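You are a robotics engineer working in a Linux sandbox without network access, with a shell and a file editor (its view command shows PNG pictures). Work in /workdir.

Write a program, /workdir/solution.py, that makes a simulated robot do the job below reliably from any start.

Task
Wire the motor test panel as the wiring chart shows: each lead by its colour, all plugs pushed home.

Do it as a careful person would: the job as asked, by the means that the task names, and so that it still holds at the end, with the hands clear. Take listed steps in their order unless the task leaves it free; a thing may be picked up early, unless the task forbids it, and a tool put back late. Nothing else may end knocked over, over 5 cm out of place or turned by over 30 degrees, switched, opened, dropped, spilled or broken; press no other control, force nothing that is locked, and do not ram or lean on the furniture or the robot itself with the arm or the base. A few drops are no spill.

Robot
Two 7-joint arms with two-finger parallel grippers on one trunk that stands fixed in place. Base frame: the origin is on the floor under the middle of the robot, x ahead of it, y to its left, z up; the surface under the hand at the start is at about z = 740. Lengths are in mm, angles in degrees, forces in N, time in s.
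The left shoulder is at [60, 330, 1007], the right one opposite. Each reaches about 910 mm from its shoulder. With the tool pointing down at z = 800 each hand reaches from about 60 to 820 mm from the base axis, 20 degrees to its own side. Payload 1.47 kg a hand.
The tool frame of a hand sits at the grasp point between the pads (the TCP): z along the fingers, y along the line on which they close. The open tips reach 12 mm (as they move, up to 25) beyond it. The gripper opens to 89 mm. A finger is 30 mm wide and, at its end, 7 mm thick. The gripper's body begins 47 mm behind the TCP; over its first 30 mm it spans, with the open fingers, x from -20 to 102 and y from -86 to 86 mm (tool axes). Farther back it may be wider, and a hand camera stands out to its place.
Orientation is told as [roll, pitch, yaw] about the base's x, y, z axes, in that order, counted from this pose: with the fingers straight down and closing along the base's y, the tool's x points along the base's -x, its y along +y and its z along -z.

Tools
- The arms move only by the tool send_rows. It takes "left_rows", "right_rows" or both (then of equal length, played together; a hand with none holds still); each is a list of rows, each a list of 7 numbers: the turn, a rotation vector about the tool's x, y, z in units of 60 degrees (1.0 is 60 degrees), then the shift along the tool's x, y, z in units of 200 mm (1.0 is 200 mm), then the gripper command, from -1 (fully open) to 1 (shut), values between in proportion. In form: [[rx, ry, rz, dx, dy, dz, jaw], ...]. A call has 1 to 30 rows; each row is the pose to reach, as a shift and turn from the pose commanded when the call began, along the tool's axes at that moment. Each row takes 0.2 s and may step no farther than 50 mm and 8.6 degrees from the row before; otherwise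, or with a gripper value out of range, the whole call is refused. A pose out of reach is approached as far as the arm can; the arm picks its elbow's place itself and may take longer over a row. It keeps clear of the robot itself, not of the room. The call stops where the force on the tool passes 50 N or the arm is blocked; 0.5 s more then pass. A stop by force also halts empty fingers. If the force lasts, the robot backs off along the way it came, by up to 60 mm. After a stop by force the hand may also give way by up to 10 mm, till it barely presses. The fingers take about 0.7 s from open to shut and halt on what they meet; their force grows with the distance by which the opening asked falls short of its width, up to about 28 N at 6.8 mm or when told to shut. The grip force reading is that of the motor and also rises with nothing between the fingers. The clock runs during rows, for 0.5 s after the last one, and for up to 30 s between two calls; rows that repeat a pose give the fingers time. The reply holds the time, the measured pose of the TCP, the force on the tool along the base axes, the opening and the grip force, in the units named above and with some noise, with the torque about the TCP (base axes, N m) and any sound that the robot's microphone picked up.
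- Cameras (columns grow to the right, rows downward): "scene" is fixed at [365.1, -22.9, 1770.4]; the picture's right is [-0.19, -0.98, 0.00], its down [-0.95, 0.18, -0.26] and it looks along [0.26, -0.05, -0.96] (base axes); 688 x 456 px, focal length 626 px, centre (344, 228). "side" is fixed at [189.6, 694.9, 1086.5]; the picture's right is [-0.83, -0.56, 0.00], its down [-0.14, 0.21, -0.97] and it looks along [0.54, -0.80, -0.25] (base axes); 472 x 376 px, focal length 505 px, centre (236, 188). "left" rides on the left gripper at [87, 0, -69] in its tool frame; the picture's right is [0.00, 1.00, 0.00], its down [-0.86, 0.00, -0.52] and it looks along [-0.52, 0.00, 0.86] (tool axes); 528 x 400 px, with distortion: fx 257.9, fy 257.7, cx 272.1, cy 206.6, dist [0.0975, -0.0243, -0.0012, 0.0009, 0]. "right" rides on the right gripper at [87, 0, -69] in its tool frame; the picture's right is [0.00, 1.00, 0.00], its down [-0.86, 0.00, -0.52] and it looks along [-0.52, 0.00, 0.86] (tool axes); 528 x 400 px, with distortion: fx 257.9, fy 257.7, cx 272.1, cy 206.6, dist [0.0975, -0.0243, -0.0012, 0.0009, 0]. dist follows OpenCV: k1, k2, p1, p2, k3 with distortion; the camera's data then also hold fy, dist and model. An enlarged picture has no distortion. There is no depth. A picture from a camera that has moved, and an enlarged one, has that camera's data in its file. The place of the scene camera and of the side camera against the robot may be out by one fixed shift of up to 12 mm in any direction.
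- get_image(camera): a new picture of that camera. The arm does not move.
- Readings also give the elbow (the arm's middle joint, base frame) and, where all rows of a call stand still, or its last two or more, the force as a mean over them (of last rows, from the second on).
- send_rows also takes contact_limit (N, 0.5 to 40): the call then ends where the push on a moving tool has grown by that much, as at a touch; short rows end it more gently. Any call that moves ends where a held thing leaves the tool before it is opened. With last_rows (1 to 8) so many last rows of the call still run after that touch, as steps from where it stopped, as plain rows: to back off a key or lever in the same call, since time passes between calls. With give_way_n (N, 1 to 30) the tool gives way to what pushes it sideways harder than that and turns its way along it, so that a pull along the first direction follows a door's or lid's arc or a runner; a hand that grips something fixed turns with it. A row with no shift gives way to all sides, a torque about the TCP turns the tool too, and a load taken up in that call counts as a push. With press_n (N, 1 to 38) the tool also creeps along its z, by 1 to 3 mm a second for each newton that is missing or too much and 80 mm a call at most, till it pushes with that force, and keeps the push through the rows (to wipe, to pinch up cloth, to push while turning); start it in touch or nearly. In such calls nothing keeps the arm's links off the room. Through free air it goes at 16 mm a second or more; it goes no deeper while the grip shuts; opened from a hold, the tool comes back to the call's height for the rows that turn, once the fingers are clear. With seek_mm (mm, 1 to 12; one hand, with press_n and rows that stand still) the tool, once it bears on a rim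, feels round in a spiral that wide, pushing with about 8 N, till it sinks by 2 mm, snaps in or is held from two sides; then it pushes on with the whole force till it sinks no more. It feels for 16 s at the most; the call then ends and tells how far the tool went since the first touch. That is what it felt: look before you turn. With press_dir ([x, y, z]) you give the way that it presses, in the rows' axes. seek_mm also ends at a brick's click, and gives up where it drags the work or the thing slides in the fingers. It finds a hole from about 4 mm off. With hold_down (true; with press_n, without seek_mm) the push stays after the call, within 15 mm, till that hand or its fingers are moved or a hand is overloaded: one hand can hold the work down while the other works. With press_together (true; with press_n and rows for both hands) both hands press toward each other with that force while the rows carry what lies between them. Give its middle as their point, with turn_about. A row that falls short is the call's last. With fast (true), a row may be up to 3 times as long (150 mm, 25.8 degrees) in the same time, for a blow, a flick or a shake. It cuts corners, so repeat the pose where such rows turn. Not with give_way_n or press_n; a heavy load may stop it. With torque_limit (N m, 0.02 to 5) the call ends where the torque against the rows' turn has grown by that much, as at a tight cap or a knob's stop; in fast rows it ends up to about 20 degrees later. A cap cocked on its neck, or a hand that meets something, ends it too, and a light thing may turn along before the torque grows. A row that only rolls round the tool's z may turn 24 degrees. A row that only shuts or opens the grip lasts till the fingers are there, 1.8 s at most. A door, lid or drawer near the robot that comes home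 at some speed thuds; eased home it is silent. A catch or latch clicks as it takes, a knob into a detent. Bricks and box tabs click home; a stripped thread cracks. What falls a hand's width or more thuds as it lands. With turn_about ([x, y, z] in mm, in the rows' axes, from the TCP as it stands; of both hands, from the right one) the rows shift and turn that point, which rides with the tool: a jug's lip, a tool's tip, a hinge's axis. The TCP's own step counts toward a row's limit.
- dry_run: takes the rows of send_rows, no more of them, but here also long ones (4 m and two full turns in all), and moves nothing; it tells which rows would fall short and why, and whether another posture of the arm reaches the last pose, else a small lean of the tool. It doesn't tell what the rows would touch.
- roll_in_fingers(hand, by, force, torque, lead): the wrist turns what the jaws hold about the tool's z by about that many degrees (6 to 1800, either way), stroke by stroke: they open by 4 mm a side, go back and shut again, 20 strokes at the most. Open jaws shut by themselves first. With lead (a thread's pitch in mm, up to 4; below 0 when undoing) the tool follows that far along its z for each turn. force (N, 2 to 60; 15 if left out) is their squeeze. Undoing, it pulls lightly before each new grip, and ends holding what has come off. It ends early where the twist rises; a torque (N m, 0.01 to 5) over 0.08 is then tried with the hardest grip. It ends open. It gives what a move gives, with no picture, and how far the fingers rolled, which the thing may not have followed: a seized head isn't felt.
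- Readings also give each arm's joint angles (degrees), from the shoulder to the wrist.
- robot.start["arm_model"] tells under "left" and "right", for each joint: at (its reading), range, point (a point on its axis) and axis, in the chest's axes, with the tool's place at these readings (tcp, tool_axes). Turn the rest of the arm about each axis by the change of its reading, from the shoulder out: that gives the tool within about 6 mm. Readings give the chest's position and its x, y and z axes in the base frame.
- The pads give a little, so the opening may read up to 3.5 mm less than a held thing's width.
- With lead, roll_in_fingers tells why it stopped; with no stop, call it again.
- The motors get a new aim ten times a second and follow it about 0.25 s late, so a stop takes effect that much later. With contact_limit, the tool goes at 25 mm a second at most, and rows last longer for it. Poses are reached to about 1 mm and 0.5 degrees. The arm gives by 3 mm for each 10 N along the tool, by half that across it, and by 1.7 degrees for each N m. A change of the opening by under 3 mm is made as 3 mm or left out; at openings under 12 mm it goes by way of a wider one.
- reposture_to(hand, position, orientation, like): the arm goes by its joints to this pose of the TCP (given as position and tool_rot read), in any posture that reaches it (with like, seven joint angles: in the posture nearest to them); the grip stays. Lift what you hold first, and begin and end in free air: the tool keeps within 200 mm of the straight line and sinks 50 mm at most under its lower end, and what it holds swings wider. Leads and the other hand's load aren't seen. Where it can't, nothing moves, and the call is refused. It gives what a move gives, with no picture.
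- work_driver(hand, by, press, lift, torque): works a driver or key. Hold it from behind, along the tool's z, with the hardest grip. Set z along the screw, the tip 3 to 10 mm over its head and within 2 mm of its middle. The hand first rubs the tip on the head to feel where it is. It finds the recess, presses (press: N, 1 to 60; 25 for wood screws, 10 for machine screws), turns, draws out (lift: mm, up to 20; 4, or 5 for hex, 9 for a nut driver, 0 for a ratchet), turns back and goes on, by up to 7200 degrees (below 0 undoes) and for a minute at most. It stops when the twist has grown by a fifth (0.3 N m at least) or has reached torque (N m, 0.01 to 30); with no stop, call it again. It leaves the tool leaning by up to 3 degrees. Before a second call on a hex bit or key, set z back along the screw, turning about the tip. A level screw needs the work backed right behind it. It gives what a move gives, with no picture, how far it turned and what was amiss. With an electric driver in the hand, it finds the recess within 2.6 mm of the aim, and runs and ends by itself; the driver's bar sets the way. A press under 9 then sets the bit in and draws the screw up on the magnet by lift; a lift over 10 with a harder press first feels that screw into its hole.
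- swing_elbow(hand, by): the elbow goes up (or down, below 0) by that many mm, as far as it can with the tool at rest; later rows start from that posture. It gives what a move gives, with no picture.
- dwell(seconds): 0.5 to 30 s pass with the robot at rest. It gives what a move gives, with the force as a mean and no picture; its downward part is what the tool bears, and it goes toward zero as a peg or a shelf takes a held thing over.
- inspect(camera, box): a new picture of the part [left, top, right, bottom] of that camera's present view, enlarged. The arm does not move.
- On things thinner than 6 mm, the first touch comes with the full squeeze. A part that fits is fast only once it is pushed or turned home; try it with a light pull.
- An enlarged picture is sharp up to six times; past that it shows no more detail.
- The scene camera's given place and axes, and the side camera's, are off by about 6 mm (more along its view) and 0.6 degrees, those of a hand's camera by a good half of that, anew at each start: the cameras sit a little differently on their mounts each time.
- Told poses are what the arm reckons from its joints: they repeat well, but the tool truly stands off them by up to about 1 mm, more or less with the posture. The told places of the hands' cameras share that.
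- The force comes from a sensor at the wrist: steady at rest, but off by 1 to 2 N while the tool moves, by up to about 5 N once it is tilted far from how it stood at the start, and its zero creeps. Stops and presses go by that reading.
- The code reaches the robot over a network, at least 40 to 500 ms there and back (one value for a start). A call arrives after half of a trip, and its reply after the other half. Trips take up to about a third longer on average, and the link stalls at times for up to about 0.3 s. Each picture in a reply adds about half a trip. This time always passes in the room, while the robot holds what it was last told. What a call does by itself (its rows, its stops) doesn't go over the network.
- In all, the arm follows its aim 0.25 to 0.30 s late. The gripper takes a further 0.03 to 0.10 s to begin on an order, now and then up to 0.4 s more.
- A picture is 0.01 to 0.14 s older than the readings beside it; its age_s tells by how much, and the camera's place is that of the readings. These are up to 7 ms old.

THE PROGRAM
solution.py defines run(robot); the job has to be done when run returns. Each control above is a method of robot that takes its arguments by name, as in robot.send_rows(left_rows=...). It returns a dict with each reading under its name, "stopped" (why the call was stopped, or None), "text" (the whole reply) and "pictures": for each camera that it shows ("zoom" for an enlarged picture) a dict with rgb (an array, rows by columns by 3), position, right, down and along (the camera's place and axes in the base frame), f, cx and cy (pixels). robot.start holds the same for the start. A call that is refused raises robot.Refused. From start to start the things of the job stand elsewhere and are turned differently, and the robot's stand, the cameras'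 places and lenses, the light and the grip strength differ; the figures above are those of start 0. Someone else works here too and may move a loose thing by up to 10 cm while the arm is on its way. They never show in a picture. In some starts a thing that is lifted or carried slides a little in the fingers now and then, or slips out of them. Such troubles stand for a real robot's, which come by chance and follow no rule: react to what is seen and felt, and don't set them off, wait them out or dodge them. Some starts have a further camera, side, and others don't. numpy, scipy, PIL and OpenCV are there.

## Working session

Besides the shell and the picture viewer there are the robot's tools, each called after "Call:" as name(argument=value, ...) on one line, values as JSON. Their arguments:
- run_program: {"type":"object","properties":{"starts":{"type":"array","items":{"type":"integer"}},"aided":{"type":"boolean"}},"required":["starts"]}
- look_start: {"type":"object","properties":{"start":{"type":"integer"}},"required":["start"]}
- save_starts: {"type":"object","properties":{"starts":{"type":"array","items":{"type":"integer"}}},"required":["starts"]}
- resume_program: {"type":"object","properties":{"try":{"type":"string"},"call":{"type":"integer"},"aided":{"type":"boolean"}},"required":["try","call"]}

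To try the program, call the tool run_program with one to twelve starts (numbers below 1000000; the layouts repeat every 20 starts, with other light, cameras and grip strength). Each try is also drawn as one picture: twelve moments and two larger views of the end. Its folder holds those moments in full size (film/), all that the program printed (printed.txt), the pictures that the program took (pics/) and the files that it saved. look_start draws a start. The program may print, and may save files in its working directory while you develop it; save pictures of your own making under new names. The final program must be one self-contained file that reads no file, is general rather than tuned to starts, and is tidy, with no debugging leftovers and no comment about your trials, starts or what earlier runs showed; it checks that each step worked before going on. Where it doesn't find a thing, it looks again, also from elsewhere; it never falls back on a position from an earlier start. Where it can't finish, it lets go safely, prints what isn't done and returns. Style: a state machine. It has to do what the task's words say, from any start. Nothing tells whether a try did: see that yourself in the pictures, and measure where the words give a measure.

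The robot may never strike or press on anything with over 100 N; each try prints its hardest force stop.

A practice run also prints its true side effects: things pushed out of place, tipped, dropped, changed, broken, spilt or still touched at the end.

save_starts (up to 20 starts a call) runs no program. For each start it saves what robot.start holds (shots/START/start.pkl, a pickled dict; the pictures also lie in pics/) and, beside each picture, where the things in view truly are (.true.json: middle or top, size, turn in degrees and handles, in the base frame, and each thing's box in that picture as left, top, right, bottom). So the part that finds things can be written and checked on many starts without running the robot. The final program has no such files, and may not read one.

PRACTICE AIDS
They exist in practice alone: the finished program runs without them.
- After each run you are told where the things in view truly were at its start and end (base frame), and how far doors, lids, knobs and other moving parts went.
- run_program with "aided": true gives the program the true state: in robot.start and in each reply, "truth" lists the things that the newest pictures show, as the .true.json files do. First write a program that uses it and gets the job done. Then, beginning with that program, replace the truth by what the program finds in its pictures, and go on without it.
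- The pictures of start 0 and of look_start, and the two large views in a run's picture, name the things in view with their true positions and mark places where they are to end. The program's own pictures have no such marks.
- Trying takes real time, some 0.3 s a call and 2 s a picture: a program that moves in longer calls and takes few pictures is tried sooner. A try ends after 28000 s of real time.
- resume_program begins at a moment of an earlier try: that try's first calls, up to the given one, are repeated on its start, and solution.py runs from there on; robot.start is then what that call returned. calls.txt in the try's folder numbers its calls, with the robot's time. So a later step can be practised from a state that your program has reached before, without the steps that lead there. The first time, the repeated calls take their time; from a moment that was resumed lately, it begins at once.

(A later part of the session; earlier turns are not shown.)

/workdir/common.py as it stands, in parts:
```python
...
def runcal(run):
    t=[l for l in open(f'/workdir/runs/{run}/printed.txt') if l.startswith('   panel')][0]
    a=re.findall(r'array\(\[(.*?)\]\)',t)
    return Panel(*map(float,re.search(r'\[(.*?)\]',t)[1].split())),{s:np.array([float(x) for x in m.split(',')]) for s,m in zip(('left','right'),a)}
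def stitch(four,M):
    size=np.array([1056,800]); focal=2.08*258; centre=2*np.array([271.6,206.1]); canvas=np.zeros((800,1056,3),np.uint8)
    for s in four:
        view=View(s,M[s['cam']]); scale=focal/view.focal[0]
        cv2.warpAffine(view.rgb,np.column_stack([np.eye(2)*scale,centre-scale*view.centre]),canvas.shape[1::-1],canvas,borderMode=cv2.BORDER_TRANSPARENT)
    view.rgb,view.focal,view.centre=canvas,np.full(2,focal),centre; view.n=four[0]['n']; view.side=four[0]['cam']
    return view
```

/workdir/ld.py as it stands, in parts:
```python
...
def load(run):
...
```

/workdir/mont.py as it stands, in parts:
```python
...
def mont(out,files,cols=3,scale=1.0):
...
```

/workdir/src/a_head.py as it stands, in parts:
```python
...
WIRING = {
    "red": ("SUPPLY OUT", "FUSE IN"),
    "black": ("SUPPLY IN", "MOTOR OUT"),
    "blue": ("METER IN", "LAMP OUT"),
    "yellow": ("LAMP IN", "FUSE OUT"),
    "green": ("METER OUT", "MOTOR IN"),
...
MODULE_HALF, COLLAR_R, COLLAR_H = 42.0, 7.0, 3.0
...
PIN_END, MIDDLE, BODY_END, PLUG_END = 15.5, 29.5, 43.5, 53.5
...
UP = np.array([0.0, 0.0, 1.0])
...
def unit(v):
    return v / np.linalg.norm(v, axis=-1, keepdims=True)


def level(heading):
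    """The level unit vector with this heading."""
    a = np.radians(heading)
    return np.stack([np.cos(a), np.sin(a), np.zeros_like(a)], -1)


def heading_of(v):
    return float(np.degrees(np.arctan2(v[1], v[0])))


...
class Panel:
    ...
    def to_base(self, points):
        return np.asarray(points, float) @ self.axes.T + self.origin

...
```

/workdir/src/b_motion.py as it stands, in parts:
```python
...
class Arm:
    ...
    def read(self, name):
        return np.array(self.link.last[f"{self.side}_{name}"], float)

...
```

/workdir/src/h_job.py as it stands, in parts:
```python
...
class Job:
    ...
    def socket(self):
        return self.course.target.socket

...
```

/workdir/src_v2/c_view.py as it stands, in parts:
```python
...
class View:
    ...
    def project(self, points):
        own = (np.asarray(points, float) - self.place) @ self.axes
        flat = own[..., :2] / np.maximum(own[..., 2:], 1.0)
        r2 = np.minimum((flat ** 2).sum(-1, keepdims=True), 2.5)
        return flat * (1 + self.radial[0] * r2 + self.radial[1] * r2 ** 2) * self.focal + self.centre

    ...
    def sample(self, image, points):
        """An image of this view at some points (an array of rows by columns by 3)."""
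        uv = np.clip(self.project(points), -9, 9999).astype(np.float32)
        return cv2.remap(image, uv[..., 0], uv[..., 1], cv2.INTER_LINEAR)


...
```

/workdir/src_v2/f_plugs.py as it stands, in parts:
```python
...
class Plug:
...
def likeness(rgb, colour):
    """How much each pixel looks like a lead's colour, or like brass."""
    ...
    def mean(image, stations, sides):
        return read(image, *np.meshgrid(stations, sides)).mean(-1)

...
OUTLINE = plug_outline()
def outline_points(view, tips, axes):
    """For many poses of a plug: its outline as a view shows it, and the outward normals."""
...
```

```bash
cd /workdir && cat src/dev.py story.py lg.sh sh.py sc.py ld.py common.py; ls; ls runs | tail -30
```

```text
# ======== DEV ========
import pickle as _pk, time as _tm
np.set_printoptions(precision=1, suppress=True, linewidth=200)
class Spy:
    """Logs calls, keeps pictures (as jpg-free png are in pics/) with readings and truth."""
    def __init__(s, robot):
        s._r=robot; s.start=dict(robot.start); s.Refused=robot.Refused; s.last=robot.start; s.n=0; s.shots=[]; s.tag=''; s.log=open('log.txt','w'); s.t0=_tm.time(); s.truth=None
    def __getattr__(s, name):
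        def f(**k):
            try: r=getattr(s._r,name)(**k)
            except s._r.Refused as e:
                s.log.write(f'   REFUSED {name} {e}\n'); s.log.flush(); note('   REFUSED',name,str(e)[:200]); raise
            s.n+=1
            if 'truth' in r: s.truth=r['truth']
            if name in('inspect','get_image'):
                pic=dict(list(r['pictures'].values())[0]); rgb=pic.pop('rgb')
                pic['png']=cv2.imencode('.jpg',rgb[:,:,::-1],[1,97])[1].tobytes()
                pic.update(n=s.n,tag=s.tag,cam=k['camera'],read={a:b for a,b in s.last.items() if a not in('pictures','truth','text','arm_model')},truth=r.get('truth'),extra=dict(SPY_EXTRA))
                with open('shots.pk','ab') as o: _pk.dump(pic,o)
                s.log.write(f'{s.n} {name} {k} [{s.tag}]\n')
                if name=='get_image' and 'left_position' not in r: r={**s.last,**r}
            else:
                s.last=r
                h=k.get('hand') or ('left' if 'left_rows' in k else 'right')
                ex=[x[:110] for x in r['text'].split('\n') if not x.startswith(('left_','right_','time','chest','left joints','right joints'))]
                o={a:b for a,b in k.items() if a not in('left_rows','right_rows','hand','position','orientation','like')}
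                lk=' like_err %.0f'%np.abs(np.array(k['like'])-r[h+'_joint angles']).max() if 'like' in k else ''
                for x in ex:
                    if x.startswith('heard') or 'passed its limit' in x: note('      *',s.n,x)
                s.log.write(f"{s.n} t={r['time']} {name[:4]} {h[0]} {r[h+'_position']} {r[h+'_tool_rot']} F{np.array(r.get(h+'_mean force',r[h+'_ft_force']))} g{r[h+'_finger_gap']} q{np.round(r[h+'_joint angles']).astype(int)} el{np.round(r[h+'_elbow']).astype(int)}{lk} {o or ''} {ex or ''}\n")
            s.log.flush()
            return r
        return f
SPY_EXTRA={}
def note(*w):
    with open('notes.txt','a') as o: print(*w,file=o)
def dev_look(job):
    r=job.link.robot
    r.get_image(camera='scene')
    if job.arm: r.get_image(camera=job.arm.side)
    if 'side' in r.start['pictures']: r.get_image(camera='side')
def dev_views(job):
    for arm in job.arms:
        eye=job.use(arm)
        for dist,hs,sl in ((260,(150,165),(55,45)),(260,(180,195,165),(50,40)),(260,(110,125,95),(50,40)),(300,range(0,360,30),(0,10))):
            if arm.look_at(job.room,job.panel.origin+UP*10,dist,arm.sign*np.array(hs),sl):
                if arm.gap<80: arm.set_gap(FULL_GAP)
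                eye.overview()
    for arm in job.arms: arm.park(job.room)
    job.link.robot.get_image(camera='scene')
    for c,ns in WIRING.items():
        for n in ns: note('   final',c,n,dev_plug(job,Plug(c,job.panel.socket(n)-UP*PIN_END,-UP)))

def dev_plug(job,p):
    T=job.link.robot.truth
    s=f'at {p.at(26.5)} h{heading_of(p.axis):.0f} p{np.degrees(np.arcsin(p.axis[2])):.0f}'
    T=[t for t in T or [] if t['name']==p.colour+' plug']
    if not T: return s
    t=min(T,key=lambda t:np.linalg.norm(p.at(26.5)-t['centre']))
    return s+f" err {p.at(26.5)-t['centre']} tilt {t.get('tilt')}"


class _P(_pk.Pickler):
    def persistent_id(s,o):
        if isinstance(o,type) and globals().get(o.__name__) is o and o.__module__==Job.__module__: return o.__name__
        if isinstance(o,Spy): return 'SPY'
        if isinstance(o,np.ndarray) and o.dtype==np.uint8 and o.ndim==3: return 'PIC'
class _U(_pk.Unpickler):
    def persistent_load(s,n): return s.spy if n=='SPY' else None if n=='PIC' else globals()[n]
def dev_state(job,state):
    import io
    spy=job.link.robot; spy.tag=state.name
    note(f"-- {job.link.last['time']:.0f}s #{spy.n} {state.name} {job.colour} [{_tm.time()-spy.t0:.0f}]")
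    b=io.BytesIO(); _P(b).dump(job)
    with open('states.pk','ab') as o: _pk.dump((spy.n,state.name,b.getvalue()),o)
    if spy.n>DEV_LIMIT: raise SystemExit('too many calls')
def dev_states(run):
    out=[]
    with open(f'/workdir/runs/{run}/states.pk','rb') as f:
        while True:
            try: out.append(_pk.load(f))
            except EOFError: return out
def dev_load(blob,spy):
    import io
    u=_U(io.BytesIO(blob)); u.spy=spy; job=u.load(); job.overviews=[]; return job
DEV_LIMIT=1500
def dev_run(robot):
    spy=Spy(robot)
    try:
        if 'arm_model' in robot.start: return Job(spy).run()
        run,n,name=open('/workdir/resume.txt').read().split()
        blob=[b for k,s,b in dev_states(run) if k==int(n) and s==name][0]
        job=dev_load(blob,spy); spy.n=int(n); spy.last=job.link.last
        job.run(State[name])
    except SystemExit as e: print(e)
import sys,re
# compact story of a run
for run in sys.argv[1:]:
    print('=====',run); out=[]
    for l in open(f'/workdir/runs/{run}/notes.txt'):
        l=l.rstrip()
        if l.startswith('--'):
            m=re.match(r'-- (\d+)s #(\d+) (\w+) (\w+)',l); st=m[3]
            if st in('FIND',): out.append(f'\n#{m[2]} {m[4]}:')
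            elif st in('PULL','PUT_BACK','LET_GO','LAY','CHECK','RESEAT'): out.append(f'{st}#{m[2]}')
        elif l.startswith('   plan'):
            m=re.match(r"   plan (\w)\w+ Grasp\(angle=(\d+), station=([\d.]+), flipped=(\w)\w+, gap=([\d.]+).*?cost ([\d.]+) \(([\d.]+)\) \[(.*?)\] (\S+) -> (.*)",l)
            p=[round(float(x)) for x in m[8].split()]
            rest=re.sub(r'array\(\[ *([-\d]+)\.\d* *, *([-\d]+)\.\d* *,[^\]]*\]\)',r'\1,\2',m[10]).replace('None','').strip()
            out.append(f"{m[1]} a{m[2]}{'/'+m[3] if m[2]=='90' else ''}{'f' if m[4]=='T' else ''} c{m[6]}({m[7]}) {p} h{m[9]} {rest};")
        elif l.startswith('   refit'):
            w=l.split()
            if float(w[1])<0.6 or 'flat False' in l: out.append(f"refit {w[1]}{' notflat' if 'flat False' in l else ''};")
        elif l.startswith('   down'):
            if float(l.split()[4])>1.5: out.append('short '+l.split()[4])
        elif l.startswith('   gap'):
            if not 11<float(l.split()[1])<12.3: out.append(l.strip())
        elif l.startswith('   hold'):
            if float(l.split()[1])<0.5: out.append('hold '+l.split()[1])
        elif l.startswith('   probe'):
            t='p('+','.join(l.split()[1:3]).rstrip(':')+')'
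            if t!='p(0,0)' and t not in out[-1:]: out.append(t)
        elif l.startswith('   seat'): out.append('seat '+re.search(r'eased (\S+)',l)[1])
        elif l.startswith('   released'): out.append('OK '+re.search(r'err \[.*?(\S+) *\]',l)[1])
        elif l.startswith('   spot'):
            if float(l.split()[3])<0.55: out.append('x')
        elif l.startswith('      *'):
            if ('snap' not in l or 'pop' in l) and 'stops so far' not in l: out.append('*'+l[8:60]+'*')
        elif l.startswith('   collar'):
            if 'False' in l or abs(float(l.split()[4]))>2: out.append('collar '+l.split()[4])
        elif l.startswith('   stir'):
            if 'False' in l: out.append('stirstop')
        elif l.startswith('   final'):
            e=re.search(r'err \[(.*?)\]',l); e=[float(x) for x in e[1].split()] if e else [99]
            if max(map(abs,e))>2: out.append('\nFINAL '+' '.join(l.split()[1:4])+str(e))
        elif l.startswith(('   travel','   withdraw','   no ','   carry None','   enter','   REF','   err')): out.append('['+l.strip()[:75]+']')
    print(' '.join(out))
# usage: lg.sh run from to
awk -v a=$2 -v b=$3 '($1+0>=a && $1+0<=b)' /workdir/runs/$1/log.txt | sed -E "s/ el\[[^]]*\]//; s/'stops so far[^']*',? ?//; s/stopped in row ([0-9]+) \([a-z]* hand\): the/STOP\1/; s/force on the tool changed by.*/touch/; s/'contact_limit'/cl/; s/\{'camera': //; s/ +/ /g" | cut -c1-${4:-190}
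import sys; from ld import *; from mont import mont
def show(run,ns,cols=4,scale=0.7):
    S={s['n']:s for s in load(run)}; ims=[]
    for n in ns:
        n=min(S,key=lambda k:(abs(k-n),k)); im=S[n]['rgb'][:,:,::-1].copy(); cv2.putText(im,f"{run[4:]} {n} {S[n]['tag']}",(5,18),0,0.6,(255,0,255),2); ims.append(im)
    return ims
if __name__=='__main__':
    ims=[]
    for a in sys.argv[3:]:
        r,ns=a.split(':'); ims+=show(r,[int(x) for x in ns.split(',')])
    mont('v/m.png',ims,int(sys.argv[1]),float(sys.argv[2]))
# crop scene pictures round the panel: sc.py cols scale run:n,n ...
import sys; from ld import *; from mont import mont
exec(open('common.py').read().split('def calviews')[0])
import re
ims=[]
for a in sys.argv[3:]:
    r,ns=a.split(':'); S=[s for s in load(r) if s['cam']=='scene']
    t=[l for l in open(f'runs/{r}/notes.txt') if l.startswith('   panel')]
    c=[float(x) for x in re.search(r'\[(.*?)\]',t[0])[1].split()] if t else [590,0,785]
    for n in map(int,ns.split(',')):
        s=min(S,key=lambda s:abs(s['n']-n)); v=View(s)
        g=plane_grid(np.array([c[0]-60,c[1]-20,760.]),(260,400),1.25)[::-1,::-1].copy()
        im=v.sample(s['rgb'],g)[:,:,::-1].copy(); cv2.putText(im,f"{r[4:]} {s['n']} {s['tag']}",(5,18),0,0.6,(255,0,255),2); ims.append(im)
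mont('v/m.png',ims,int(sys.argv[1]),float(sys.argv[2]))
import pickle,cv2,numpy as np
def load(run):
    out=[]
    with open(f'/workdir/runs/{run}/shots.pk','rb') as f:
        while True:
            try: p=pickle.load(f)
            except EOFError: break
            p['rgb']=np.ascontiguousarray(cv2.imdecode(np.frombuffer(p.pop('png'),np.uint8),1)[:,:,::-1]); out.append(p)
    return out
import sys,pickle,time,glob; sys.path.insert(0,'/workdir')
from ld import *; from mont import mont
import os
PARTS=[f for f in sorted(glob.glob('/workdir/src/[a-w]_*.py'))]
exec(''.join(open(f).read() for f in PARTS))
np.set_printoptions(precision=2,suppress=True,linewidth=200)
def calviews(run,tags):
    pose,m,_=pickle.load(open('/workdir/cal.pk','rb'))[run]; out=[]
    for s in load(run):
        if s['tag'] in tags:
            v=View(s,m[s['cam']]); v.side=s['cam']; v.s=s; h=v.side
            v.tool=(np.array(s['read'][h+'_position']),Rotation.from_euler('xyz',s['read'][h+'_tool_rot'],degrees=True).as_matrix()@HAND_DOWN); v.gap=s['read'][h+'_finger_gap']
            out.append(v)
    return Panel(*pose),out
RUNS=sorted(r.split('/')[-1] for r in glob.glob('/workdir/runs/01[01]_*'))

import re
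def runcal(run):
    t=[l for l in open(f'/workdir/runs/{run}/printed.txt') if l.startswith('   panel')][0]
    a=re.findall(r'array\(\[(.*?)\]\)',t)
    return Panel(*map(float,re.search(r'\[(.*?)\]',t)[1].split())),{s:np.array([float(x) for x in m.split(',')]) for s,m in zip(('left','right'),a)}
def stitch(four,M):
    size=np.array([1056,800]); focal=2.08*258; centre=2*np.array([271.6,206.1]); canvas=np.zeros((800,1056,3),np.uint8)
    for s in four:
        view=View(s,M[s['cam']]); scale=focal/view.focal[0]
        cv2.warpAffine(view.rgb,np.column_stack([np.eye(2)*scale,centre-scale*view.centre]),canvas.shape[1::-1],canvas,borderMode=cv2.BORDER_TRANSPARENT)
    view.rgb,view.focal,view.centre=canvas,np.full(2,focal),centre; view.n=four[0]['n']; view.side=four[0]['cam']
    return view
a.out
a.pk
an1.py
b.out
b.pk
b1.py
b2.py
b3.py
b4.py
c1.py
c2.py
c3.py
c4.py
cal.pk
common.py
e1.py
e2.py
e3.py
e4.py
e5.py
ld.py
lg.sh
lib0.py
mk.sh
mont.py
p1.py
p2.py
p3.py
p4.py
pics
runs
sc.py
sh.py
shots
solution.py
src
src_v1
src_v2
start0
story.py
t1.py
t2.py
t3.out
t3.py
t4.py
t5.py
t6.py
t7.py
t8.py
t9.py
v
011_start17
011_start19
011_start23
011_start44
011_start7
011_start9
012_start8
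013_start0
013_start1
013_start7
013_start9
014_start7
015_start1
016_start0
016_start1
016_start12
016_start2
016_start7
016_start9
017_start0
018_start0
018_start1
018_start12
018_start13
018_start2
018_start3
018_start4
018_start5
018_start7
018_start9
```

```bash
cd /workdir && python3 story.py 018_start0 018_start4 018_start5 | cut -c1-330 | head -90
```

```text
===== 018_start0

#44 red: r a35 c3.1(1.2) [500, -219, 748] h180 SUPPLY OUT (516,-353, -120); p(2.6,0) seat -5.1 OK -1.9 
#118 red: r a55 c1.8(0.0) [618, -255, 748] h-133 FUSE IN; refit 0.86 notflat; r a90/29.5 c4.5(0.0) [619, -255, 748] h-133 ('LAY', 536,-269, -135) FUSE IN; LAY#145 LET_GO#151 
#155 red: r a35 c0.8(0.0) [537, -256, 747] h-139 FUSE IN; refit 0.86 notflat; r a90/29.5 c4.7(0.0) [538, -254, 750] h-139 ('LAY', 475,-239, -158) FUSE IN; LAY#179 LET_GO#185 
#189 red: r a35 c1.1(0.0) [501, -225, 747] h-153 FUSE IN; refit 0.86 notflat; r a90/29.5 c4.3(0.0) [501, -224, 749] h-153 ('LAY', 536,-269, -135) FUSE IN; refit 0.85 notflat; LAY#213 LET_GO#219 
#223 red: r a35 c0.8(0.0) [539, -267, 747] h-138 FUSE IN; refit 0.86 notflat; 
#235 red: 
#235 black: l a90/29.5 c7.3(1.3) [655, 264, 747] h-150 ('LAY', 535,210, -158) MOTOR OUT (529,344, 100); LAY#257 LET_GO#263 
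#267 black: l a45 c3.6(1.3) [536, 211, 747] h-170 MOTOR OUT (470,328, 110); refit 0.80 notflat; l a90/29.5 c5.9(1.3) [535, 211, 749] h-169 ('LAY', 445,180, -158) MOTOR OUT (415,302, 120); LAY#293 LET_GO#299 
#303 black: l a35 c2.7(1.0) [446, 180, 747] h-172 MOTOR OUT (470,328, 110); seat -4.0 OK -4.1 
#373 black: l a35 c1.1(0.0) [550, 230, 747] h117 SUPPLY IN; hold 0.45 collar -3.5 collar -2.2 p(2.6,0) LET_GO#438 
#441 black: x x x x x x x x x x x x x x x x x x x x x x x x l a90/8 c8.3(0.0) [687, -34, 790] h146 ('LAY', 625,240, 90) SUPPLY IN; refit 0.79 notflat; hold 0.49 LAY#515 LET_GO#521 
#525 black: l a35 c0.2(0.0) [604, 210, 746] h60 SUPPLY IN; gap 12.5 seat -4.1 OK -3.8 
#591 blue: r a90/29.5 c11.8(4.5) [674, -274, 747] h163 ('LAY', 626,-299, 112) LAMP OUT (515,-259, -120); LAY#612 LET_GO#619 
#623 blue: r a55 c5.5(2.9) [623, -296, 747] h130 METER IN (362,-222, -160); p(2.6,0) seat -8.7 OK -3.4 
#698 blue: l a55 c2.3(0.0) [478, -144, 747] h-143 LAMP OUT; refit 0.86 notflat; l a90/29.5 c6.2(0.0) [479, -143, 753] h-143 ('LAY', 415,-149, -135) LAMP OUT; refit 0.86 notflat; LAY#726 LET_GO#732 
#736 blue: l a35 c2.6(0.0) [423, -145, 747] h-152 LAMP OUT; seat -6.2 OK -3.3 
#801 yellow: r a55 c2.6(1.2) [460, 72, 747] h156 FUSE OUT (470,228, 110); seat -7.6 OK -4.6 
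#871 yellow: l a35 c0.7(0.0) [517, 119, 747] h84 LAMP IN; seat -7.9 OK -0.5 
#936 green: r a90/29.5 c8.5(1.7) [604, -388, 746] h174 ('LAY', 566,-329, 135) MOTOR IN (365,-226, -130); LAY#959 LET_GO#966 
#970 green: r a45 c6.3(2.8) [565, -330, 746] h157 METER OUT (362,-264, -160); refit 0.80 notflat; r a90/29.5 c8.6(2.3) [566, -331, 747] h157 ('LAY', 476,-269, 158) METER OUT (362,-264, -160); gap 9.5 LET_GO#995 
#998 green: r a45 c5.3(2.3) [566, -328, 747] h157 METER OUT (346,-205, -170); refit 0.80 notflat; r a90/40 c8.3(2.2) [567, -329, 747] h157 ('LAY', 506,-269, 135) METER OUT (362,-264, -160); gap 8.8 LET_GO#1021 
#1024 green: r a45 c6.4(3.3) [568, -326, 747] h158 METER OUT (346,-205, -170); refit 0.80 notflat; r a90/19 c8.0(2.1) [569, -327, 747] h157 ('LAY', 506,-269, 135) METER OUT (346,-205, -170); LAY#1050 LET_GO#1056 
#1060 green: 
#1060 red: r a90/29.5 c6.7(0.0) [561, -244, 746] h-147 ('LAY', 475,-209, 180) FUSE IN; LAY#1081 LET_GO#1087 
#1091 red: r a55 c2.6(0.0) [488, -202, 748] h-159 FUSE IN; LET_GO#1144 
#1147 red: x x x 
#1201 green: r a35 c3.5(2.2) [546, -448, 747] h-146 METER OUT (346,-205, -170); seat -5.7 OK -3.4 
#1268 green: r a45 c2.7(0.0) [426, -159, 747] h-164 MOTOR IN; seat -10.5 OK -3.3 
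#1336 red: x x x x CHECK#1390 
FINAL red SUPPLY OUT[0.6, 0.8, -5.1] 
FINAL red FUSE IN[0.6, 0.6, -5.1] 
FINAL black SUPPLY IN[0.5, 0.8, -4.1] 
FINAL black MOTOR OUT[0.5, 0.6, -4.1] 
FINAL blue METER IN[0.7, 0.8, -4.1] 
FINAL blue LAMP OUT[0.4, 0.8, -4.1] 
FINAL yellow FUSE OUT[0.7, 0.6, -5.1] 
FINAL green METER OUT[0.7, 0.8, -4.1] 
FINAL green MOTOR IN[0.4, 0.6, -4.1]
===== 018_start4

#44 red: r a35 c2.3(1.4) [455, -260, 747] h170 SUPPLY OUT (415,-369, -130); seat -4.5 OK -4.9 
#114 red: r a35 c0.2(0.0) [459, -215, 746] h138 FUSE IN; seat -5.0 OK -3.8 
#176 black: x l a45 c5.2(1.2) [531, 249, 746] h164 SUPPLY IN (414,209, 130); refit 0.73 notflat; l a90/29.5 c8.5(1.1) [532, 248, 749] h164 ('LAY', 484,160, 180) MOTOR OUT (419,278, 110); LAY#206 LET_GO#213 
#217 black: l a45 c4.5(1.5) [515, 207, 746] h147 SUPPLY IN (371,166, 140); seat -4.2 OK -5.3 
#296 black: r a90/29.5 c4.5(0.0) [471, 13, 748] h118 ('LAY', 424,100, 158) MOTOR OUT; refit 0.71 notflat; LAY#317 LET_GO#323 
#327 black: r a55 c1.0(0.0) [452, 69, 746] h125 MOTOR OUT; refit 0.81 notflat; r a90/29.5 c5.8(0.0) [452, 68, 748] h125 ('LAY', 454,130, 158) MOTOR OUT; refit 0.74 notflat; LAY#353 LET_GO#359 
#363 black: r a90/29.5 c4.0(0.0) [467, 116, 747] h125 ('LAY', 484,160, 135) MOTOR OUT; refit 0.74 notflat; LAY#384 LET_GO#390 
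#394 black: r a55 c1.1(0.0) [506, 112, 745] h109 MOTOR OUT; refit 0.82 notflat; r a90/29.5 c3.8(0.0) [506, 112, 749] h110 ('LAY', 514,190, 112) MOTOR OUT; refit 0.76 notflat; LAY#421 LET_GO#427 
#431 black: r a55 c1.1(0.0) [521, 122, 746] h91 MOTOR OUT; refit 0.74 notflat; 
#446 black: 
#446 blue: r a90/29.5 c9.1(3.2) [648, -294, 746] h-179 ('LAY', 574,-349, -135) METER IN (311,-272, -160); LAY#468 LET_GO#474 
#478 blue: r a45 c5.9(2.3) [576, -349, 746] h-155 METER IN (336,-327, -150); refit 0.86 notflat; r a90/29.5 c9.0(2.9) [576, -349, 750] h-155 ('LAY', 514,-349, -135) METER IN (640,-502, -90); LAY#510 LET_GO#516 
#520 blue: r a45 c4.4(2.2) [519, -348, 747] h-172 METER IN (336,-327, -150); seat -7.9 OK -4.4 
#585 blue: r a35 c1.7(0.0) [396, -258, 746] h-167 LAMP OUT; seat -5.0 OK -5.2 
#651 yellow: l a90/29.5 c9.5(3.3) [656, 137, 747] h-176 ('LAY', 424,70, 180) FUSE OUT (314,117, 130); short 2.0 LAY#672 LET_GO#678 
#682 yellow: l a35 c3.3(1.7) [441, 67, 746] h-122 LAMP IN (295,95, 170); refit 0.74 notflat; l a90/29.5 c6.7(0.9) [441, 67, 752] h-122 ('LAY', 394,100, -135) FUSE OUT (314,117, 130); refit 0.78 notflat; LAY#706 LET_GO#712 
#716 yellow: x x x x l a45 c2.6(0.8) [417, 103, 746] h-139 FUSE OUT (314,117, 130); refit 0.79 notflat; l a90/29.5 c6.6(0.8) [417, 104, 752] h-139 ('LAY', 394,40, -158) FUSE OUT (314,117, 130); refit 0.77 notflat; LAY#750 LET_GO#756 
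#760 yellow: l a35 c2.9(0.8) [397, 39, 746] h-148 FUSE OUT (314,117, 130); *789 heard: thud* seat -7.7 OK -1.2 
#834 yellow: l a90/29.5 c4.6(0.0) [388, 56, 746] h-145 ('LAY', 334,10, 158) LAMP IN; refit 0.77 notflat; short 4.2 gap 0.0 LET_GO#852 
#855 yellow: l a35 c4.0(1.8) [391, 49, 746] h-135 LAMP IN; refit 0.78 notflat; r a90/40 c7.0(1.9) [392, 49, 750] h-135 ('LAY', 334,10, 158) LAMP IN; refit 0.72 notflat; short 5.4 LET_GO#882 
#885 yellow: l a35 c1.8(0.2) [392, 49, 746] h-135 LAMP IN; refit 0.77 notflat; r a90/19 c6.0(0.8) [392, 49, 750] h-134 ('LAY', 334,10, 158) LAMP IN; refit 0.69 notflat; short 5.5 LET_GO#913 
#916 yellow: l a35 c5.2(3.4) [392, 47, 747] h-134 LAMP IN; refit 0.77 notflat; l a90/50 c10.4(4.6) [392, 47, 750] h-133 ('LAY', 334,-19, 158) LAMP IN; refit 0.68 notflat; LAY#942 LET_GO#948 
#952 yellow: 
#952 green: r a90/29.5 c5.9(1.2) [531, -246, 751] h-124 ('LAY', 514,-349, -112) METER OUT (295,-255, -170); refit 0.85 notflat; r a90/19 c6.3(1.4) [531, -247, 750] h-125 ('LAY', 514,-349, -112) METER OUT (295,-255, -170); refit 0.85 notflat; LET_GO#983 
#986 green: r a90/29.5 c9.2(3.1) [498, -259, 746] h-95 ('LAY', 454,-259, -90) MOTOR IN (314,-277, -130); LAY#1013 LET_GO#1019 
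#1023 green: r a45 c4.1(1.4) [457, -260, 746] h-111 METER OUT (295,-255, -170); [travel stopped 5 33 stopped in row 4 (right hand): the force on the tool ch] PUT_BACK#1054 LET_GO#1056 
#1060 green: r a35 c2.7(1.2) [434, -283, 746] h-112 MOTOR IN (364,-312, -120); r a45 c3.0(1.3) [434, -283, 747] h-111 MOTOR IN (314,-277, -130); *1092 heard: thud* [travel stopped 9 33 stopped in row 3 (right hand): the held thing left the ] PUT_BACK#1095 LET_GO#1095 
#1098 green: r a35 c2.5(1.4) [377, -338, 746] h-179 METER OUT (295,-255, -170); gap 12.5 [travel stopped 5 33 stopped in row 8 (right hand): the force on the tool ch] PUT_BACK#1131 LET_GO#1134 
#1138 green: 
#1138 black: l a90/29.5 c4.2(0.0) [399, 31, 746] h170 ('LAY', 424,70, 180) MOTOR OUT; refit 0.72 notflat; LAY#1159 LET_GO#1165 
#1169 black: x x x x x x x l a90/29.5 c4.4(0.0) [424, 68, 747] h150 ('LAY', 424,130, 158) MOTOR OUT; refit 0.69 notflat; LAY#1200 LET_GO#1208 
#1212 black: x x x x x x r a90/29.5 c3.7(0.0) [434, 119, 746] h133 ('LAY', 454,160, 135) MOTOR OUT; refit 0.75 notflat; LAY#1244 LET_GO#1250 
#1254 black: x x r a90/29.5 c3.9(0.0) [475, 121, 745] h116 ('LAY', 424,130, 112) MOTOR OUT; refit 0.78 notflat; gap 12.5 LAY#1277 LET_GO#1283 
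#1287 black: r a90/29.5 c3.8(0.0) [455, 99, 745] h126 ('LAY', 454,160, 135) MOTOR OUT; refit 0.77 notflat; gap 12.5 LAY#1308 LET_GO#1314 
#1318 black: x x x x x x x x x x x x r a90/29.5 c3.9(0.0) [469, 128, 747] h117 ('LAY', 424,130, 112) MOTOR OUT; refit 0.79 notflat; LAY#1361 LET_GO#1367 
#1371 black: r a90/29.5 c3.8(0.0) [455, 100, 745] h126 ('LAY', 454,160, 135) MOTOR OUT; refit 0.76 notflat; gap 12.5 LAY#1392 LET_GO#1398 
#1402 black: 
#1402 yellow: r a35 c1.0(0.0) [340, -34, 746] h-153 LAMP IN; gap 12.5 seat -5.0 OK -1. 
#1468 green: x r a35 c2.2(0.8) [372, -341, 746] h-166 METER OUT (311,-314, -160); [travel stopped 5 33 stopped in row 6 (right hand): the force on the tool ch] PUT_BACK#1501
===== 018_start5

#44 red: r a90/29.5 c6.7(1.1) [575, -268, 748] h-175 ('LAY', 497,-250, 158) SUPPLY OUT (473,-330, -110); LAY#66 LET_GO#73 
#77 red: r a35 c4.5(1.5) [502, -251, 746] h161 SUPPLY OUT (417,-304, -120); seat -4.8 OK -3.8 
#150 red: r a35 c1.4(0.0) [506, -230, 747] h-144 FUSE IN; refit 0.84 notflat; r a90/29.5 c4.1(0.0) [507, -230, 750] h-144 ('LAY', 407,-220, -135) FUSE IN; LAY#176 LET_GO#182 
#186 red: r a35 c1.3(0.0) [423, -202, 747] h-165 FUSE IN; seat -9.0 OK -2. 
#250 black: x x x x x l a35 c3.9(1.6) [393, 166, 747] h-150 MOTOR OUT (367,376, 110); seat -4.6 OK -2.8 
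#324 black: l a35 c0.6(0.0) [374, 225, 747] h106 SUPPLY IN; seat -7.8 OK -0.7 
#389 blue: r a35 c4.2(2.4) [396, -128, 748] h155 METER IN (246,-115, -170); seat -7.4 OK -0.2 
```

View /workdir/v/m.png

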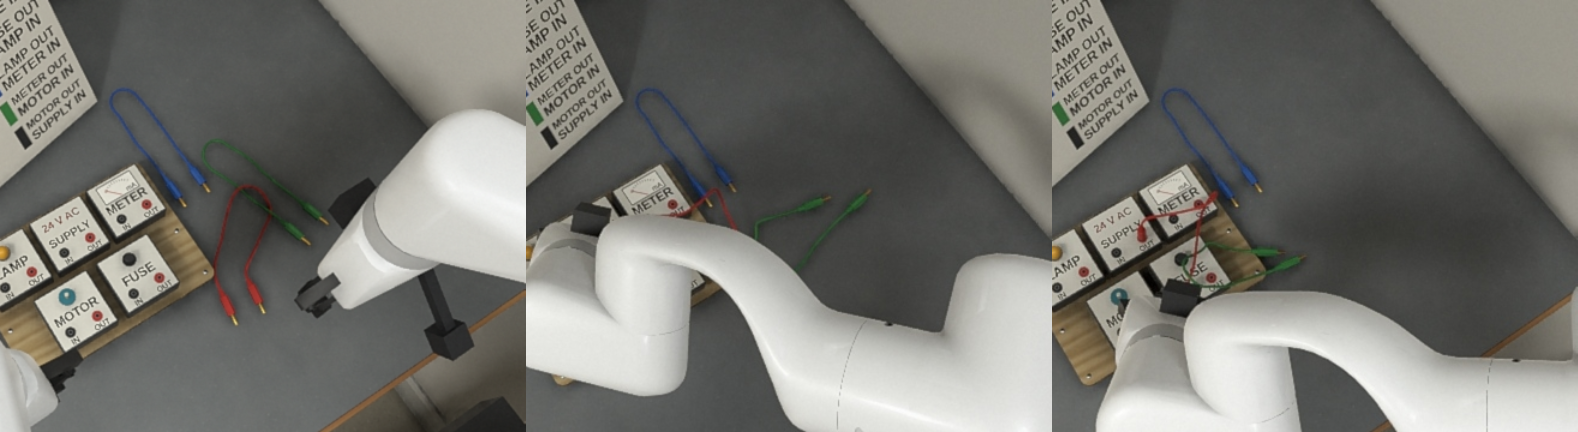

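```bash
cd /workdir && sed -i 's#runs/{run}/printed.txt#runs/{run}/notes.txt#' common.py && cat > k1.py <<'EOF'
exec(open('common.py').read())
import re
def checkviews(run):
    panel,M=runcal(run)
    S=[s for s in load(run) if s['tag']=='CHECK' and s['cam'] in('left','right')]
    return panel,[stitch(S[k:k+4],M) for k in range(0,len(S)-3,4)]
def truthz(run):
    out={}
    for l in open(f'runs/{run}/notes.txt'):
        if l.startswith('   final'):
            w=l.split(); e=re.search(r'err \[(.*?)\]',l); out[w[2]+' '+w[3]]=[float(x) for x in e[1].split()] if e else None
    return out
if __name__=='__main__':
    panel,V=checkviews(sys.argv[1]); print(len(V),truthz(sys.argv[1]))
    ims=[]
    for v in V:
        uv=v.project(panel.to_base([[x,y,z] for x in(-80,90) for y in(-140,140) for z in(0,70)]))
        lo=np.clip(uv.min(0),0,[1056,800]).astype(int); hi=np.clip(uv.max(0),0,[1056,800]).astype(int)
        print(v.place,hi-lo)
        c=((lo+hi)//2); c=np.clip(c,[350,250],[706,550])
        ims.append(v.rgb[c[1]-250:c[1]+250,c[0]-350:c[0]+350,::-1].copy())
    mont('v/m.png',ims[:4],2,1.0)
EOF
python3 k1.py 018_start0
```

```text
8 {'SUPPLY OUT': [0.6, 0.8, -5.1], 'FUSE IN': [0.6, 0.6, -5.1], 'SUPPLY IN': [0.5, 0.8, -4.1], 'MOTOR OUT': [0.5, 0.6, -4.1], 'METER IN': [0.7, 0.8, -4.1], 'LAMP OUT': [0.4, 0.8, -4.1], 'LAMP IN': [0.4, 0.8, -1.1], 'FUSE OUT': [0.7, 0.6, -5.1], 'METER OUT': [0.7, 0.8, -4.1], 'MOTOR IN': [0.4, 0.6, -4.1]}
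[432.81  25.01 946.03] [886 422]
[446.35  21.09 963.44] [887 452]
[523.98 134.27 963.04] [756 636]
[ 639.91  -27.3  1097.1 ] [622 380]
[433.52 -81.48 949.75] [882 422]
[446.51 -78.67 967.01] [878 447]
[ 523.76 -192.01  967.32] [747 640]
[ 636.49  -32.1  1098.39] [618 378]
```

View /workdir/v/m.png

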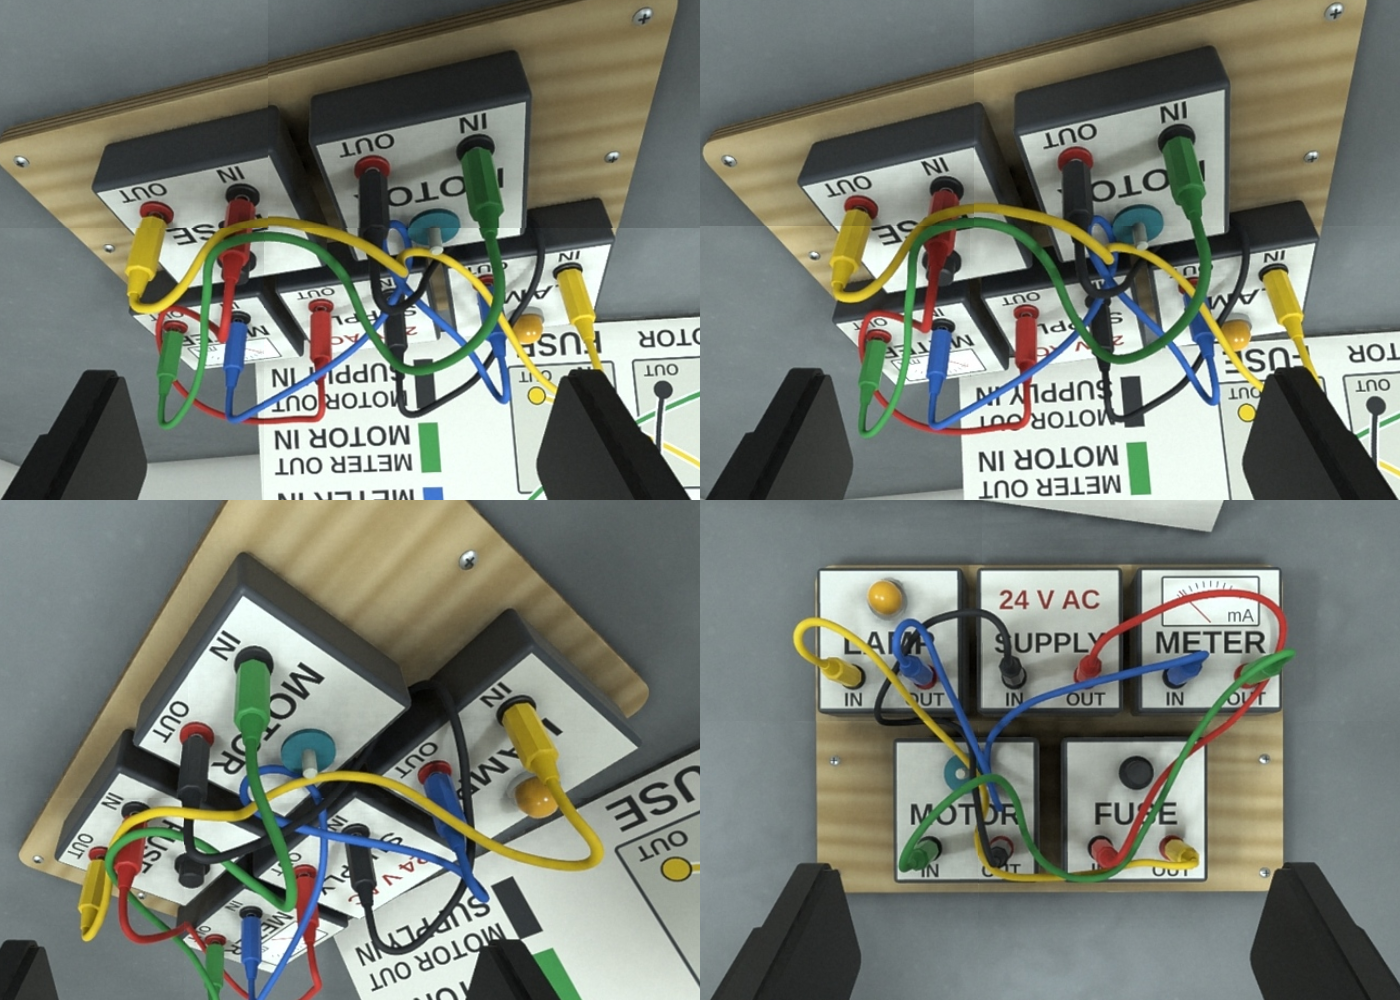

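```bash
cd /workdir && cat > k2.py <<'EOF'
exec(open('k1.py').read().split("if __name__")[0])
HEIGHTS=np.arange(-1.0,16.1,0.5)
def shades(view,colour):
    return cv2.GaussianBlur(np.dstack([likeness(view.rgb, "brass"),likeness(view.rgb, colour),np.sqrt(view.rgb.mean(-1, dtype=np.float32)) / 2.5]),(0, 0), 0.9)
def profile(view,image,socket):
    sight=unit(view.place-socket); side=unit(np.cross(UP,sight))
    slips=np.arange(-2.5,2.6,0.5)
    rises=np.arange(slips[0]+HEIGHTS[0],slips[-1]+HEIGHTS[-1]+0.1,0.5)
    def step(points,normals,band): return view.sample(image,points-band*normals)-view.sample(image,points+band*normals)
    at=(socket+slips[:,None,None]*side+rises[:,None]*UP).reshape(-1,3)
    points,normals=outline_points(view,at-UP*PIN_END,np.tile(-UP,(len(at),1)))
    weight=OUTLINE[:,6]*(OUTLINE[:,5]>0); weight/=weight.sum()
    body=0
    for band in (0.5,1.0):
        s=step(points,normals,band)
        body=body+np.tanh(1.3*np.clip(s[...,1],-0.2,1)+0.4*np.abs(s[...,2])*(band<0.6))@weight/2
    body=body.reshape(len(slips),-1)
    rays=level(heading_of(sight)+np.arange(-80.,81,16))
    at=(socket+slips[:,None,None]*side+slips[:,None]*UP).reshape(-1,1,3)
    rim=np.tanh(-0.5*step(at+COLLAR_R*rays-UP*COLLAR_H,rays,0.9)[...,2]).mean(-1).reshape(len(slips),-1)
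    rim-=0.015*(slips[:,None]**2+slips**2)
    k=np.unravel_index(rim.argmax(),rim.shape)
    rim=rim-rim.max()
    return np.array([(rim+body[:,k:k+len(slips)]).max() for k in range(len(HEIGHTS))])
if __name__=='__main__':
  for run in sys.argv[1:]:
    panel,V=checkviews(run); T=truthz(run); print(run,panel.pose,len(V))
    for c,ns in WIRING.items():
        I=[shades(v,c) for v in V]
        for n in ns:
            P=np.array([profile(v,im,panel.socket(n)) for v,im in zip(V,I)])
            e=T.get(n); ob=[k for k,v in enumerate(V) if v.axes[2,2]>-0.85]
            tot=(np.maximum(P[ob],0)**2).mean(0)**.5
            print(f'{c:6} {n:10}',('%5.1f'%(-e[2]+785-panel.origin[2]*0-785-(785-panel.origin[2])) if e and abs(e[0])+abs(e[1])<4 else ' none'),'| %4.1f %.2f |'%(HEIGHTS[tot.argmax()],tot.max()),' '.join('%4.1f:%.2f'%(HEIGHTS[p.argmax()],p.max()) for p in P[ob]))
EOF
grep -l "   final" runs/018*/notes.txt; python3 k2.py 018_start0 018_start1 018_start2 018_start3 018_start7 018_start13
```

```text
runs/018_start0/notes.txt
runs/018_start1/notes.txt
runs/018_start13/notes.txt
runs/018_start2/notes.txt
runs/018_start3/notes.txt
runs/018_start7/notes.txt
018_start0 [640.5 -29.3 784.9   0.1] 8
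red    SUPPLY OUT   5.0 |  4.0 0.44 |  4.5:0.46  3.0:0.44  4.0:0.31  4.0:0.46  3.5:0.48  4.0:0.47
red    FUSE IN      5.0 |  4.5 0.54 |  4.5:0.55  4.0:0.51  4.0:0.40  4.0:0.61  4.5:0.61  5.0:0.55
black  SUPPLY IN    4.0 | -1.0 0.48 | -1.0:0.44  4.5:0.46  6.5:0.64 -1.0:0.56 -0.5:0.51 -1.0:0.58
black  MOTOR OUT    4.0 |  5.5 0.59 |  5.5:0.70  5.5:0.66  5.5:0.60  5.0:0.61  5.5:0.61  4.0:0.33
blue   METER IN     4.0 |  3.5 0.59 |  3.0:0.52  3.0:0.65  2.5:0.67  3.5:0.58  3.5:0.51  3.5:0.66
blue   LAMP OUT     4.0 |  4.5 0.43 |  3.5:0.22  5.5:0.29  4.5:0.52  7.5:0.38  3.5:0.58  4.5:0.55
yellow LAMP IN      1.0 | -1.0 0.59 | -1.0:0.69 -1.0:0.69 -1.0:0.72 -1.0:0.52 -1.0:0.56  4.5:0.20
yellow FUSE OUT     5.0 |  5.0 0.66 |  4.5:0.62  4.5:0.70  4.5:0.37  5.5:0.78  5.0:0.76  5.5:0.68
green  METER OUT    4.0 |  4.0 0.65 |  4.0:0.66  4.0:0.66  4.0:0.56  4.0:0.70  4.5:0.66  4.0:0.69
green  MOTOR IN     4.0 |  2.5 0.69 |  2.5:0.73  2.5:0.71  4.0:0.69  2.5:0.70  2.0:0.73  2.5:0.63
018_start1 [540.6 -80.2 784.1   0.2] 8
red    SUPPLY OUT   2.0 |  1.5 0.32 |  1.5:0.39  2.5:0.38 -1.0:0.36  1.0:0.34 -1.0:0.25  1.0:0.31
red    FUSE IN      4.0 |  2.5 0.67 |  3.0:0.68  2.5:0.71  2.5:0.60  2.5:0.80  2.5:0.76  3.5:0.42
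black  SUPPLY IN    0.0 | -1.0 0.53 | -1.0:0.48 14.0:0.52 -1.0:0.73 14.5:0.45 -0.5:0.56 -1.0:0.55
black  MOTOR OUT    5.0 |  5.5 0.68 |  5.5:0.82  5.5:0.76  6.0:0.60  5.0:0.76  5.5:0.72  7.5:0.35
blue   METER IN     6.0 |  5.5 0.46 |  6.5:0.45  6.5:0.54  4.0:0.53  4.0:0.47 10.0:0.36  5.0:0.59
blue   LAMP OUT    none |  4.0 0.06 | 11.0:0.08  4.0:0.07 12.5:0.07  4.0:0.08 11.0:0.05  5.0:0.06
yellow LAMP IN      4.0 |  3.0 0.47 |  3.0:0.54  3.0:0.52  3.0:0.66  2.0:0.35 10.0:0.45  2.5:0.41
yellow FUSE OUT     4.0 |  3.0 0.61 |  3.0:0.68  3.0:0.67  6.5:0.23  3.0:0.70  3.5:0.68  3.5:0.61
green  METER OUT    2.0 |  2.5 0.57 |  2.0:0.41  3.0:0.36  2.5:0.40  2.5:0.71  2.5:0.69  3.0:0.71
green  MOTOR IN     2.0 |  0.0 0.59 |  1.0:0.70  1.0:0.67  1.5:0.71 -1.0:0.66 -1.0:0.71  2.0:0.32
018_start2 [539.8  70.4 784.6  -0. ] 8
red    SUPPLY OUT   3.0 |  1.5 0.36 | -1.0:0.37 -1.0:0.33  1.5:0.43  9.0:0.34 -1.0:0.44  2.0:0.49
red    FUSE IN      5.0 |  4.0 0.70 |  4.5:0.67  3.5:0.71  4.5:0.53  3.5:0.80  3.5:0.78  4.5:0.68
black  SUPPLY IN    4.0 | -1.0 0.57 | -1.0:0.59 -1.0:0.51 -1.0:0.68 -1.0:0.61 -1.0:0.58 -1.0:0.41
black  MOTOR OUT    3.0 |  3.0 0.65 |  3.0:0.76  3.0:0.70  5.0:0.51  3.0:0.67  4.5:0.60  3.0:0.72
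blue   METER IN     1.0 | -0.5 0.51 | -1.0:0.41  4.5:0.65 -1.0:0.34  0.5:0.51 -1.0:0.61 -0.5:0.68
blue   LAMP OUT     1.0 |  1.0 0.44 |  0.0:0.56  1.0:0.55  1.5:0.52  1.0:0.33  0.5:0.32  0.5:0.31
yellow LAMP IN      3.0 |  1.5 0.56 |  1.5:0.66  1.5:0.66  2.0:0.70  1.0:0.53 -1.0:0.54  1.5:0.32
yellow FUSE OUT     4.0 |  4.0 0.67 |  4.0:0.66  4.0:0.68  3.5:0.48  3.5:0.76  4.0:0.74  4.0:0.65
green  METER OUT    4.0 |  3.0 0.53 |  3.0:0.39  1.5:0.56  3.5:0.45  3.5:0.64  3.5:0.62  3.0:0.51
green  MOTOR IN     0.0 | -1.0 0.65 | -1.0:0.69 -1.0:0.62 -1.0:0.73 -1.0:0.64 -1.0:0.65 -1.0:0.50
018_start3 [539.8  20.  784.7  -0.1] 8
red    SUPPLY OUT   5.0 |  4.0 0.32 |  4.0:0.32 15.5:0.36  4.0:0.40  4.5:0.22  3.5:0.30  4.0:0.38
red    FUSE IN      4.0 |  2.5 0.63 |  2.0:0.63  3.0:0.64  2.0:0.64  2.5:0.66  2.5:0.61  2.5:0.62
black  SUPPLY IN    1.0 | -1.0 0.51 | -1.0:0.57 -1.0:0.59 -1.0:0.55 -1.0:0.48  6.5:0.44 -1.0:0.38
black  MOTOR OUT    4.0 |  4.5 0.75 |  5.0:0.83  5.0:0.80  6.5:0.66  3.5:0.76  4.5:0.78  4.0:0.80
blue   METER IN     4.0 |  4.0 0.40 |  3.5:0.34  4.0:0.38  8.0:0.36  5.5:0.33  4.5:0.49  4.0:0.55
blue   LAMP OUT     4.0 |  3.5 0.47 |  3.0:0.43  6.0:0.47  4.5:0.63  5.0:0.36  3.0:0.48  3.5:0.46
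yellow LAMP IN      4.0 |  3.0 0.42 |  2.5:0.53  2.5:0.56  4.5:0.42  1.0:0.33  2.5:0.37  3.5:0.36
yellow FUSE OUT     0.0 | -0.5 0.70 | -0.5:0.73  0.0:0.71 -0.5:0.60 -0.5:0.76 -0.5:0.73  0.0:0.69
green  METER OUT    4.0 |  3.5 0.58 |  8.5:0.45  3.5:0.47 16.0:0.38  3.5:0.74  3.5:0.72  4.0:0.75
green  MOTOR IN     4.0 |  2.5 0.69 |  2.5:0.76  2.5:0.73  3.5:0.71  2.5:0.67  2.0:0.68  2.0:0.61
018_start7 [639.3  70.  785.1   0.2] 8
red    SUPPLY OUT   4.0 |  3.5 0.36 |  3.0:0.45 -1.0:0.24  3.5:0.53  0.5:0.23  8.0:0.35  3.5:0.38
red    FUSE IN      4.0 |  3.0 0.76 |  3.0:0.76  3.5:0.75  3.0:0.72  3.0:0.82  3.0:0.82  3.5:0.73
black  SUPPLY IN    4.0 | -1.0 0.46 |  3.5:0.48 -0.5:0.55  8.0:0.48 -1.0:0.48 -1.0:0.42 -0.5:0.49
black  MOTOR OUT    3.0 |  4.0 0.69 |  4.0:0.64  4.0:0.74  6.0:0.64  4.0:0.71  4.0:0.71  4.0:0.77
blue   METER IN     4.0 |  3.0 0.47 |  3.0:0.42 12.0:0.48  3.0:0.53  2.5:0.42  3.5:0.57  3.0:0.53
blue   LAMP OUT     4.0 |  4.0 0.51 |  4.5:0.66  3.5:0.58  4.0:0.61  5.5:0.33  4.0:0.43  4.0:0.38
yellow LAMP IN      2.0 |  0.5 0.64 |  1.0:0.71  0.5:0.72  0.5:0.72 -1.0:0.62  0.0:0.60 -0.5:0.58
yellow FUSE OUT     4.0 |  4.0 0.69 |  4.0:0.72  4.5:0.60  4.0:0.67  4.0:0.74  4.0:0.71  5.0:0.72
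green  METER OUT    4.0 |  4.5 0.53 | 16.0:0.44  3.5:0.54  8.0:0.47  5.0:0.60  4.5:0.57  4.5:0.65
green  MOTOR IN     1.0 |  0.5 0.67 |  1.0:0.73  0.5:0.71  0.5:0.72  0.5:0.67  0.0:0.63  0.5:0.59
018_start13 [539.8  20.8 784.2   0.2] 8
red    SUPPLY OUT   0.0 | -1.0 0.45 | -1.0:0.37 -1.0:0.43 -1.0:0.45  2.5:0.57 -1.0:0.51 -1.0:0.50
red    FUSE IN      4.0 |  3.0 0.61 |  3.0:0.60  6.0:0.53  3.0:0.44  3.5:0.75  3.0:0.73  4.0:0.62
black  SUPPLY IN    0.0 | -1.0 0.53 | 10.0:0.50 -1.0:0.51 -1.0:0.75  1.0:0.54 -1.0:0.55 -1.0:0.40
black  MOTOR OUT    5.0 |  5.5 0.52 |  4.5:0.39  5.5:0.57  6.0:0.45  5.5:0.62  5.5:0.61  5.0:0.50
blue   METER IN     0.0 | -1.0 0.58 | -1.0:0.58 -1.0:0.61 -1.0:0.65  4.5:0.46 -1.0:0.65 -1.0:0.54
blue   LAMP OUT     4.0 |  4.0 0.41 |  4.0:0.39  2.5:0.56  4.5:0.49  5.0:0.37  3.0:0.32  5.0:0.36
yellow LAMP IN      4.0 |  2.0 0.51 |  2.0:0.66  2.0:0.61  2.0:0.59  2.5:0.36  3.5:0.42  2.0:0.37
yellow FUSE OUT     0.0 | -1.0 0.61 | -1.0:0.69 -1.0:0.65 -1.0:0.62 -0.5:0.58 -0.5:0.61  0.0:0.52
green  METER OUT    4.0 |  4.5 0.54 |  4.0:0.44  3.5:0.46  4.5:0.45  4.0:0.63  4.5:0.61  4.5:0.64
green  MOTOR IN     4.0 |  4.5 0.60 |  3.5:0.67  4.5:0.62  3.0:0.61  4.5:0.64  5.0:0.60  4.0:0.49
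```

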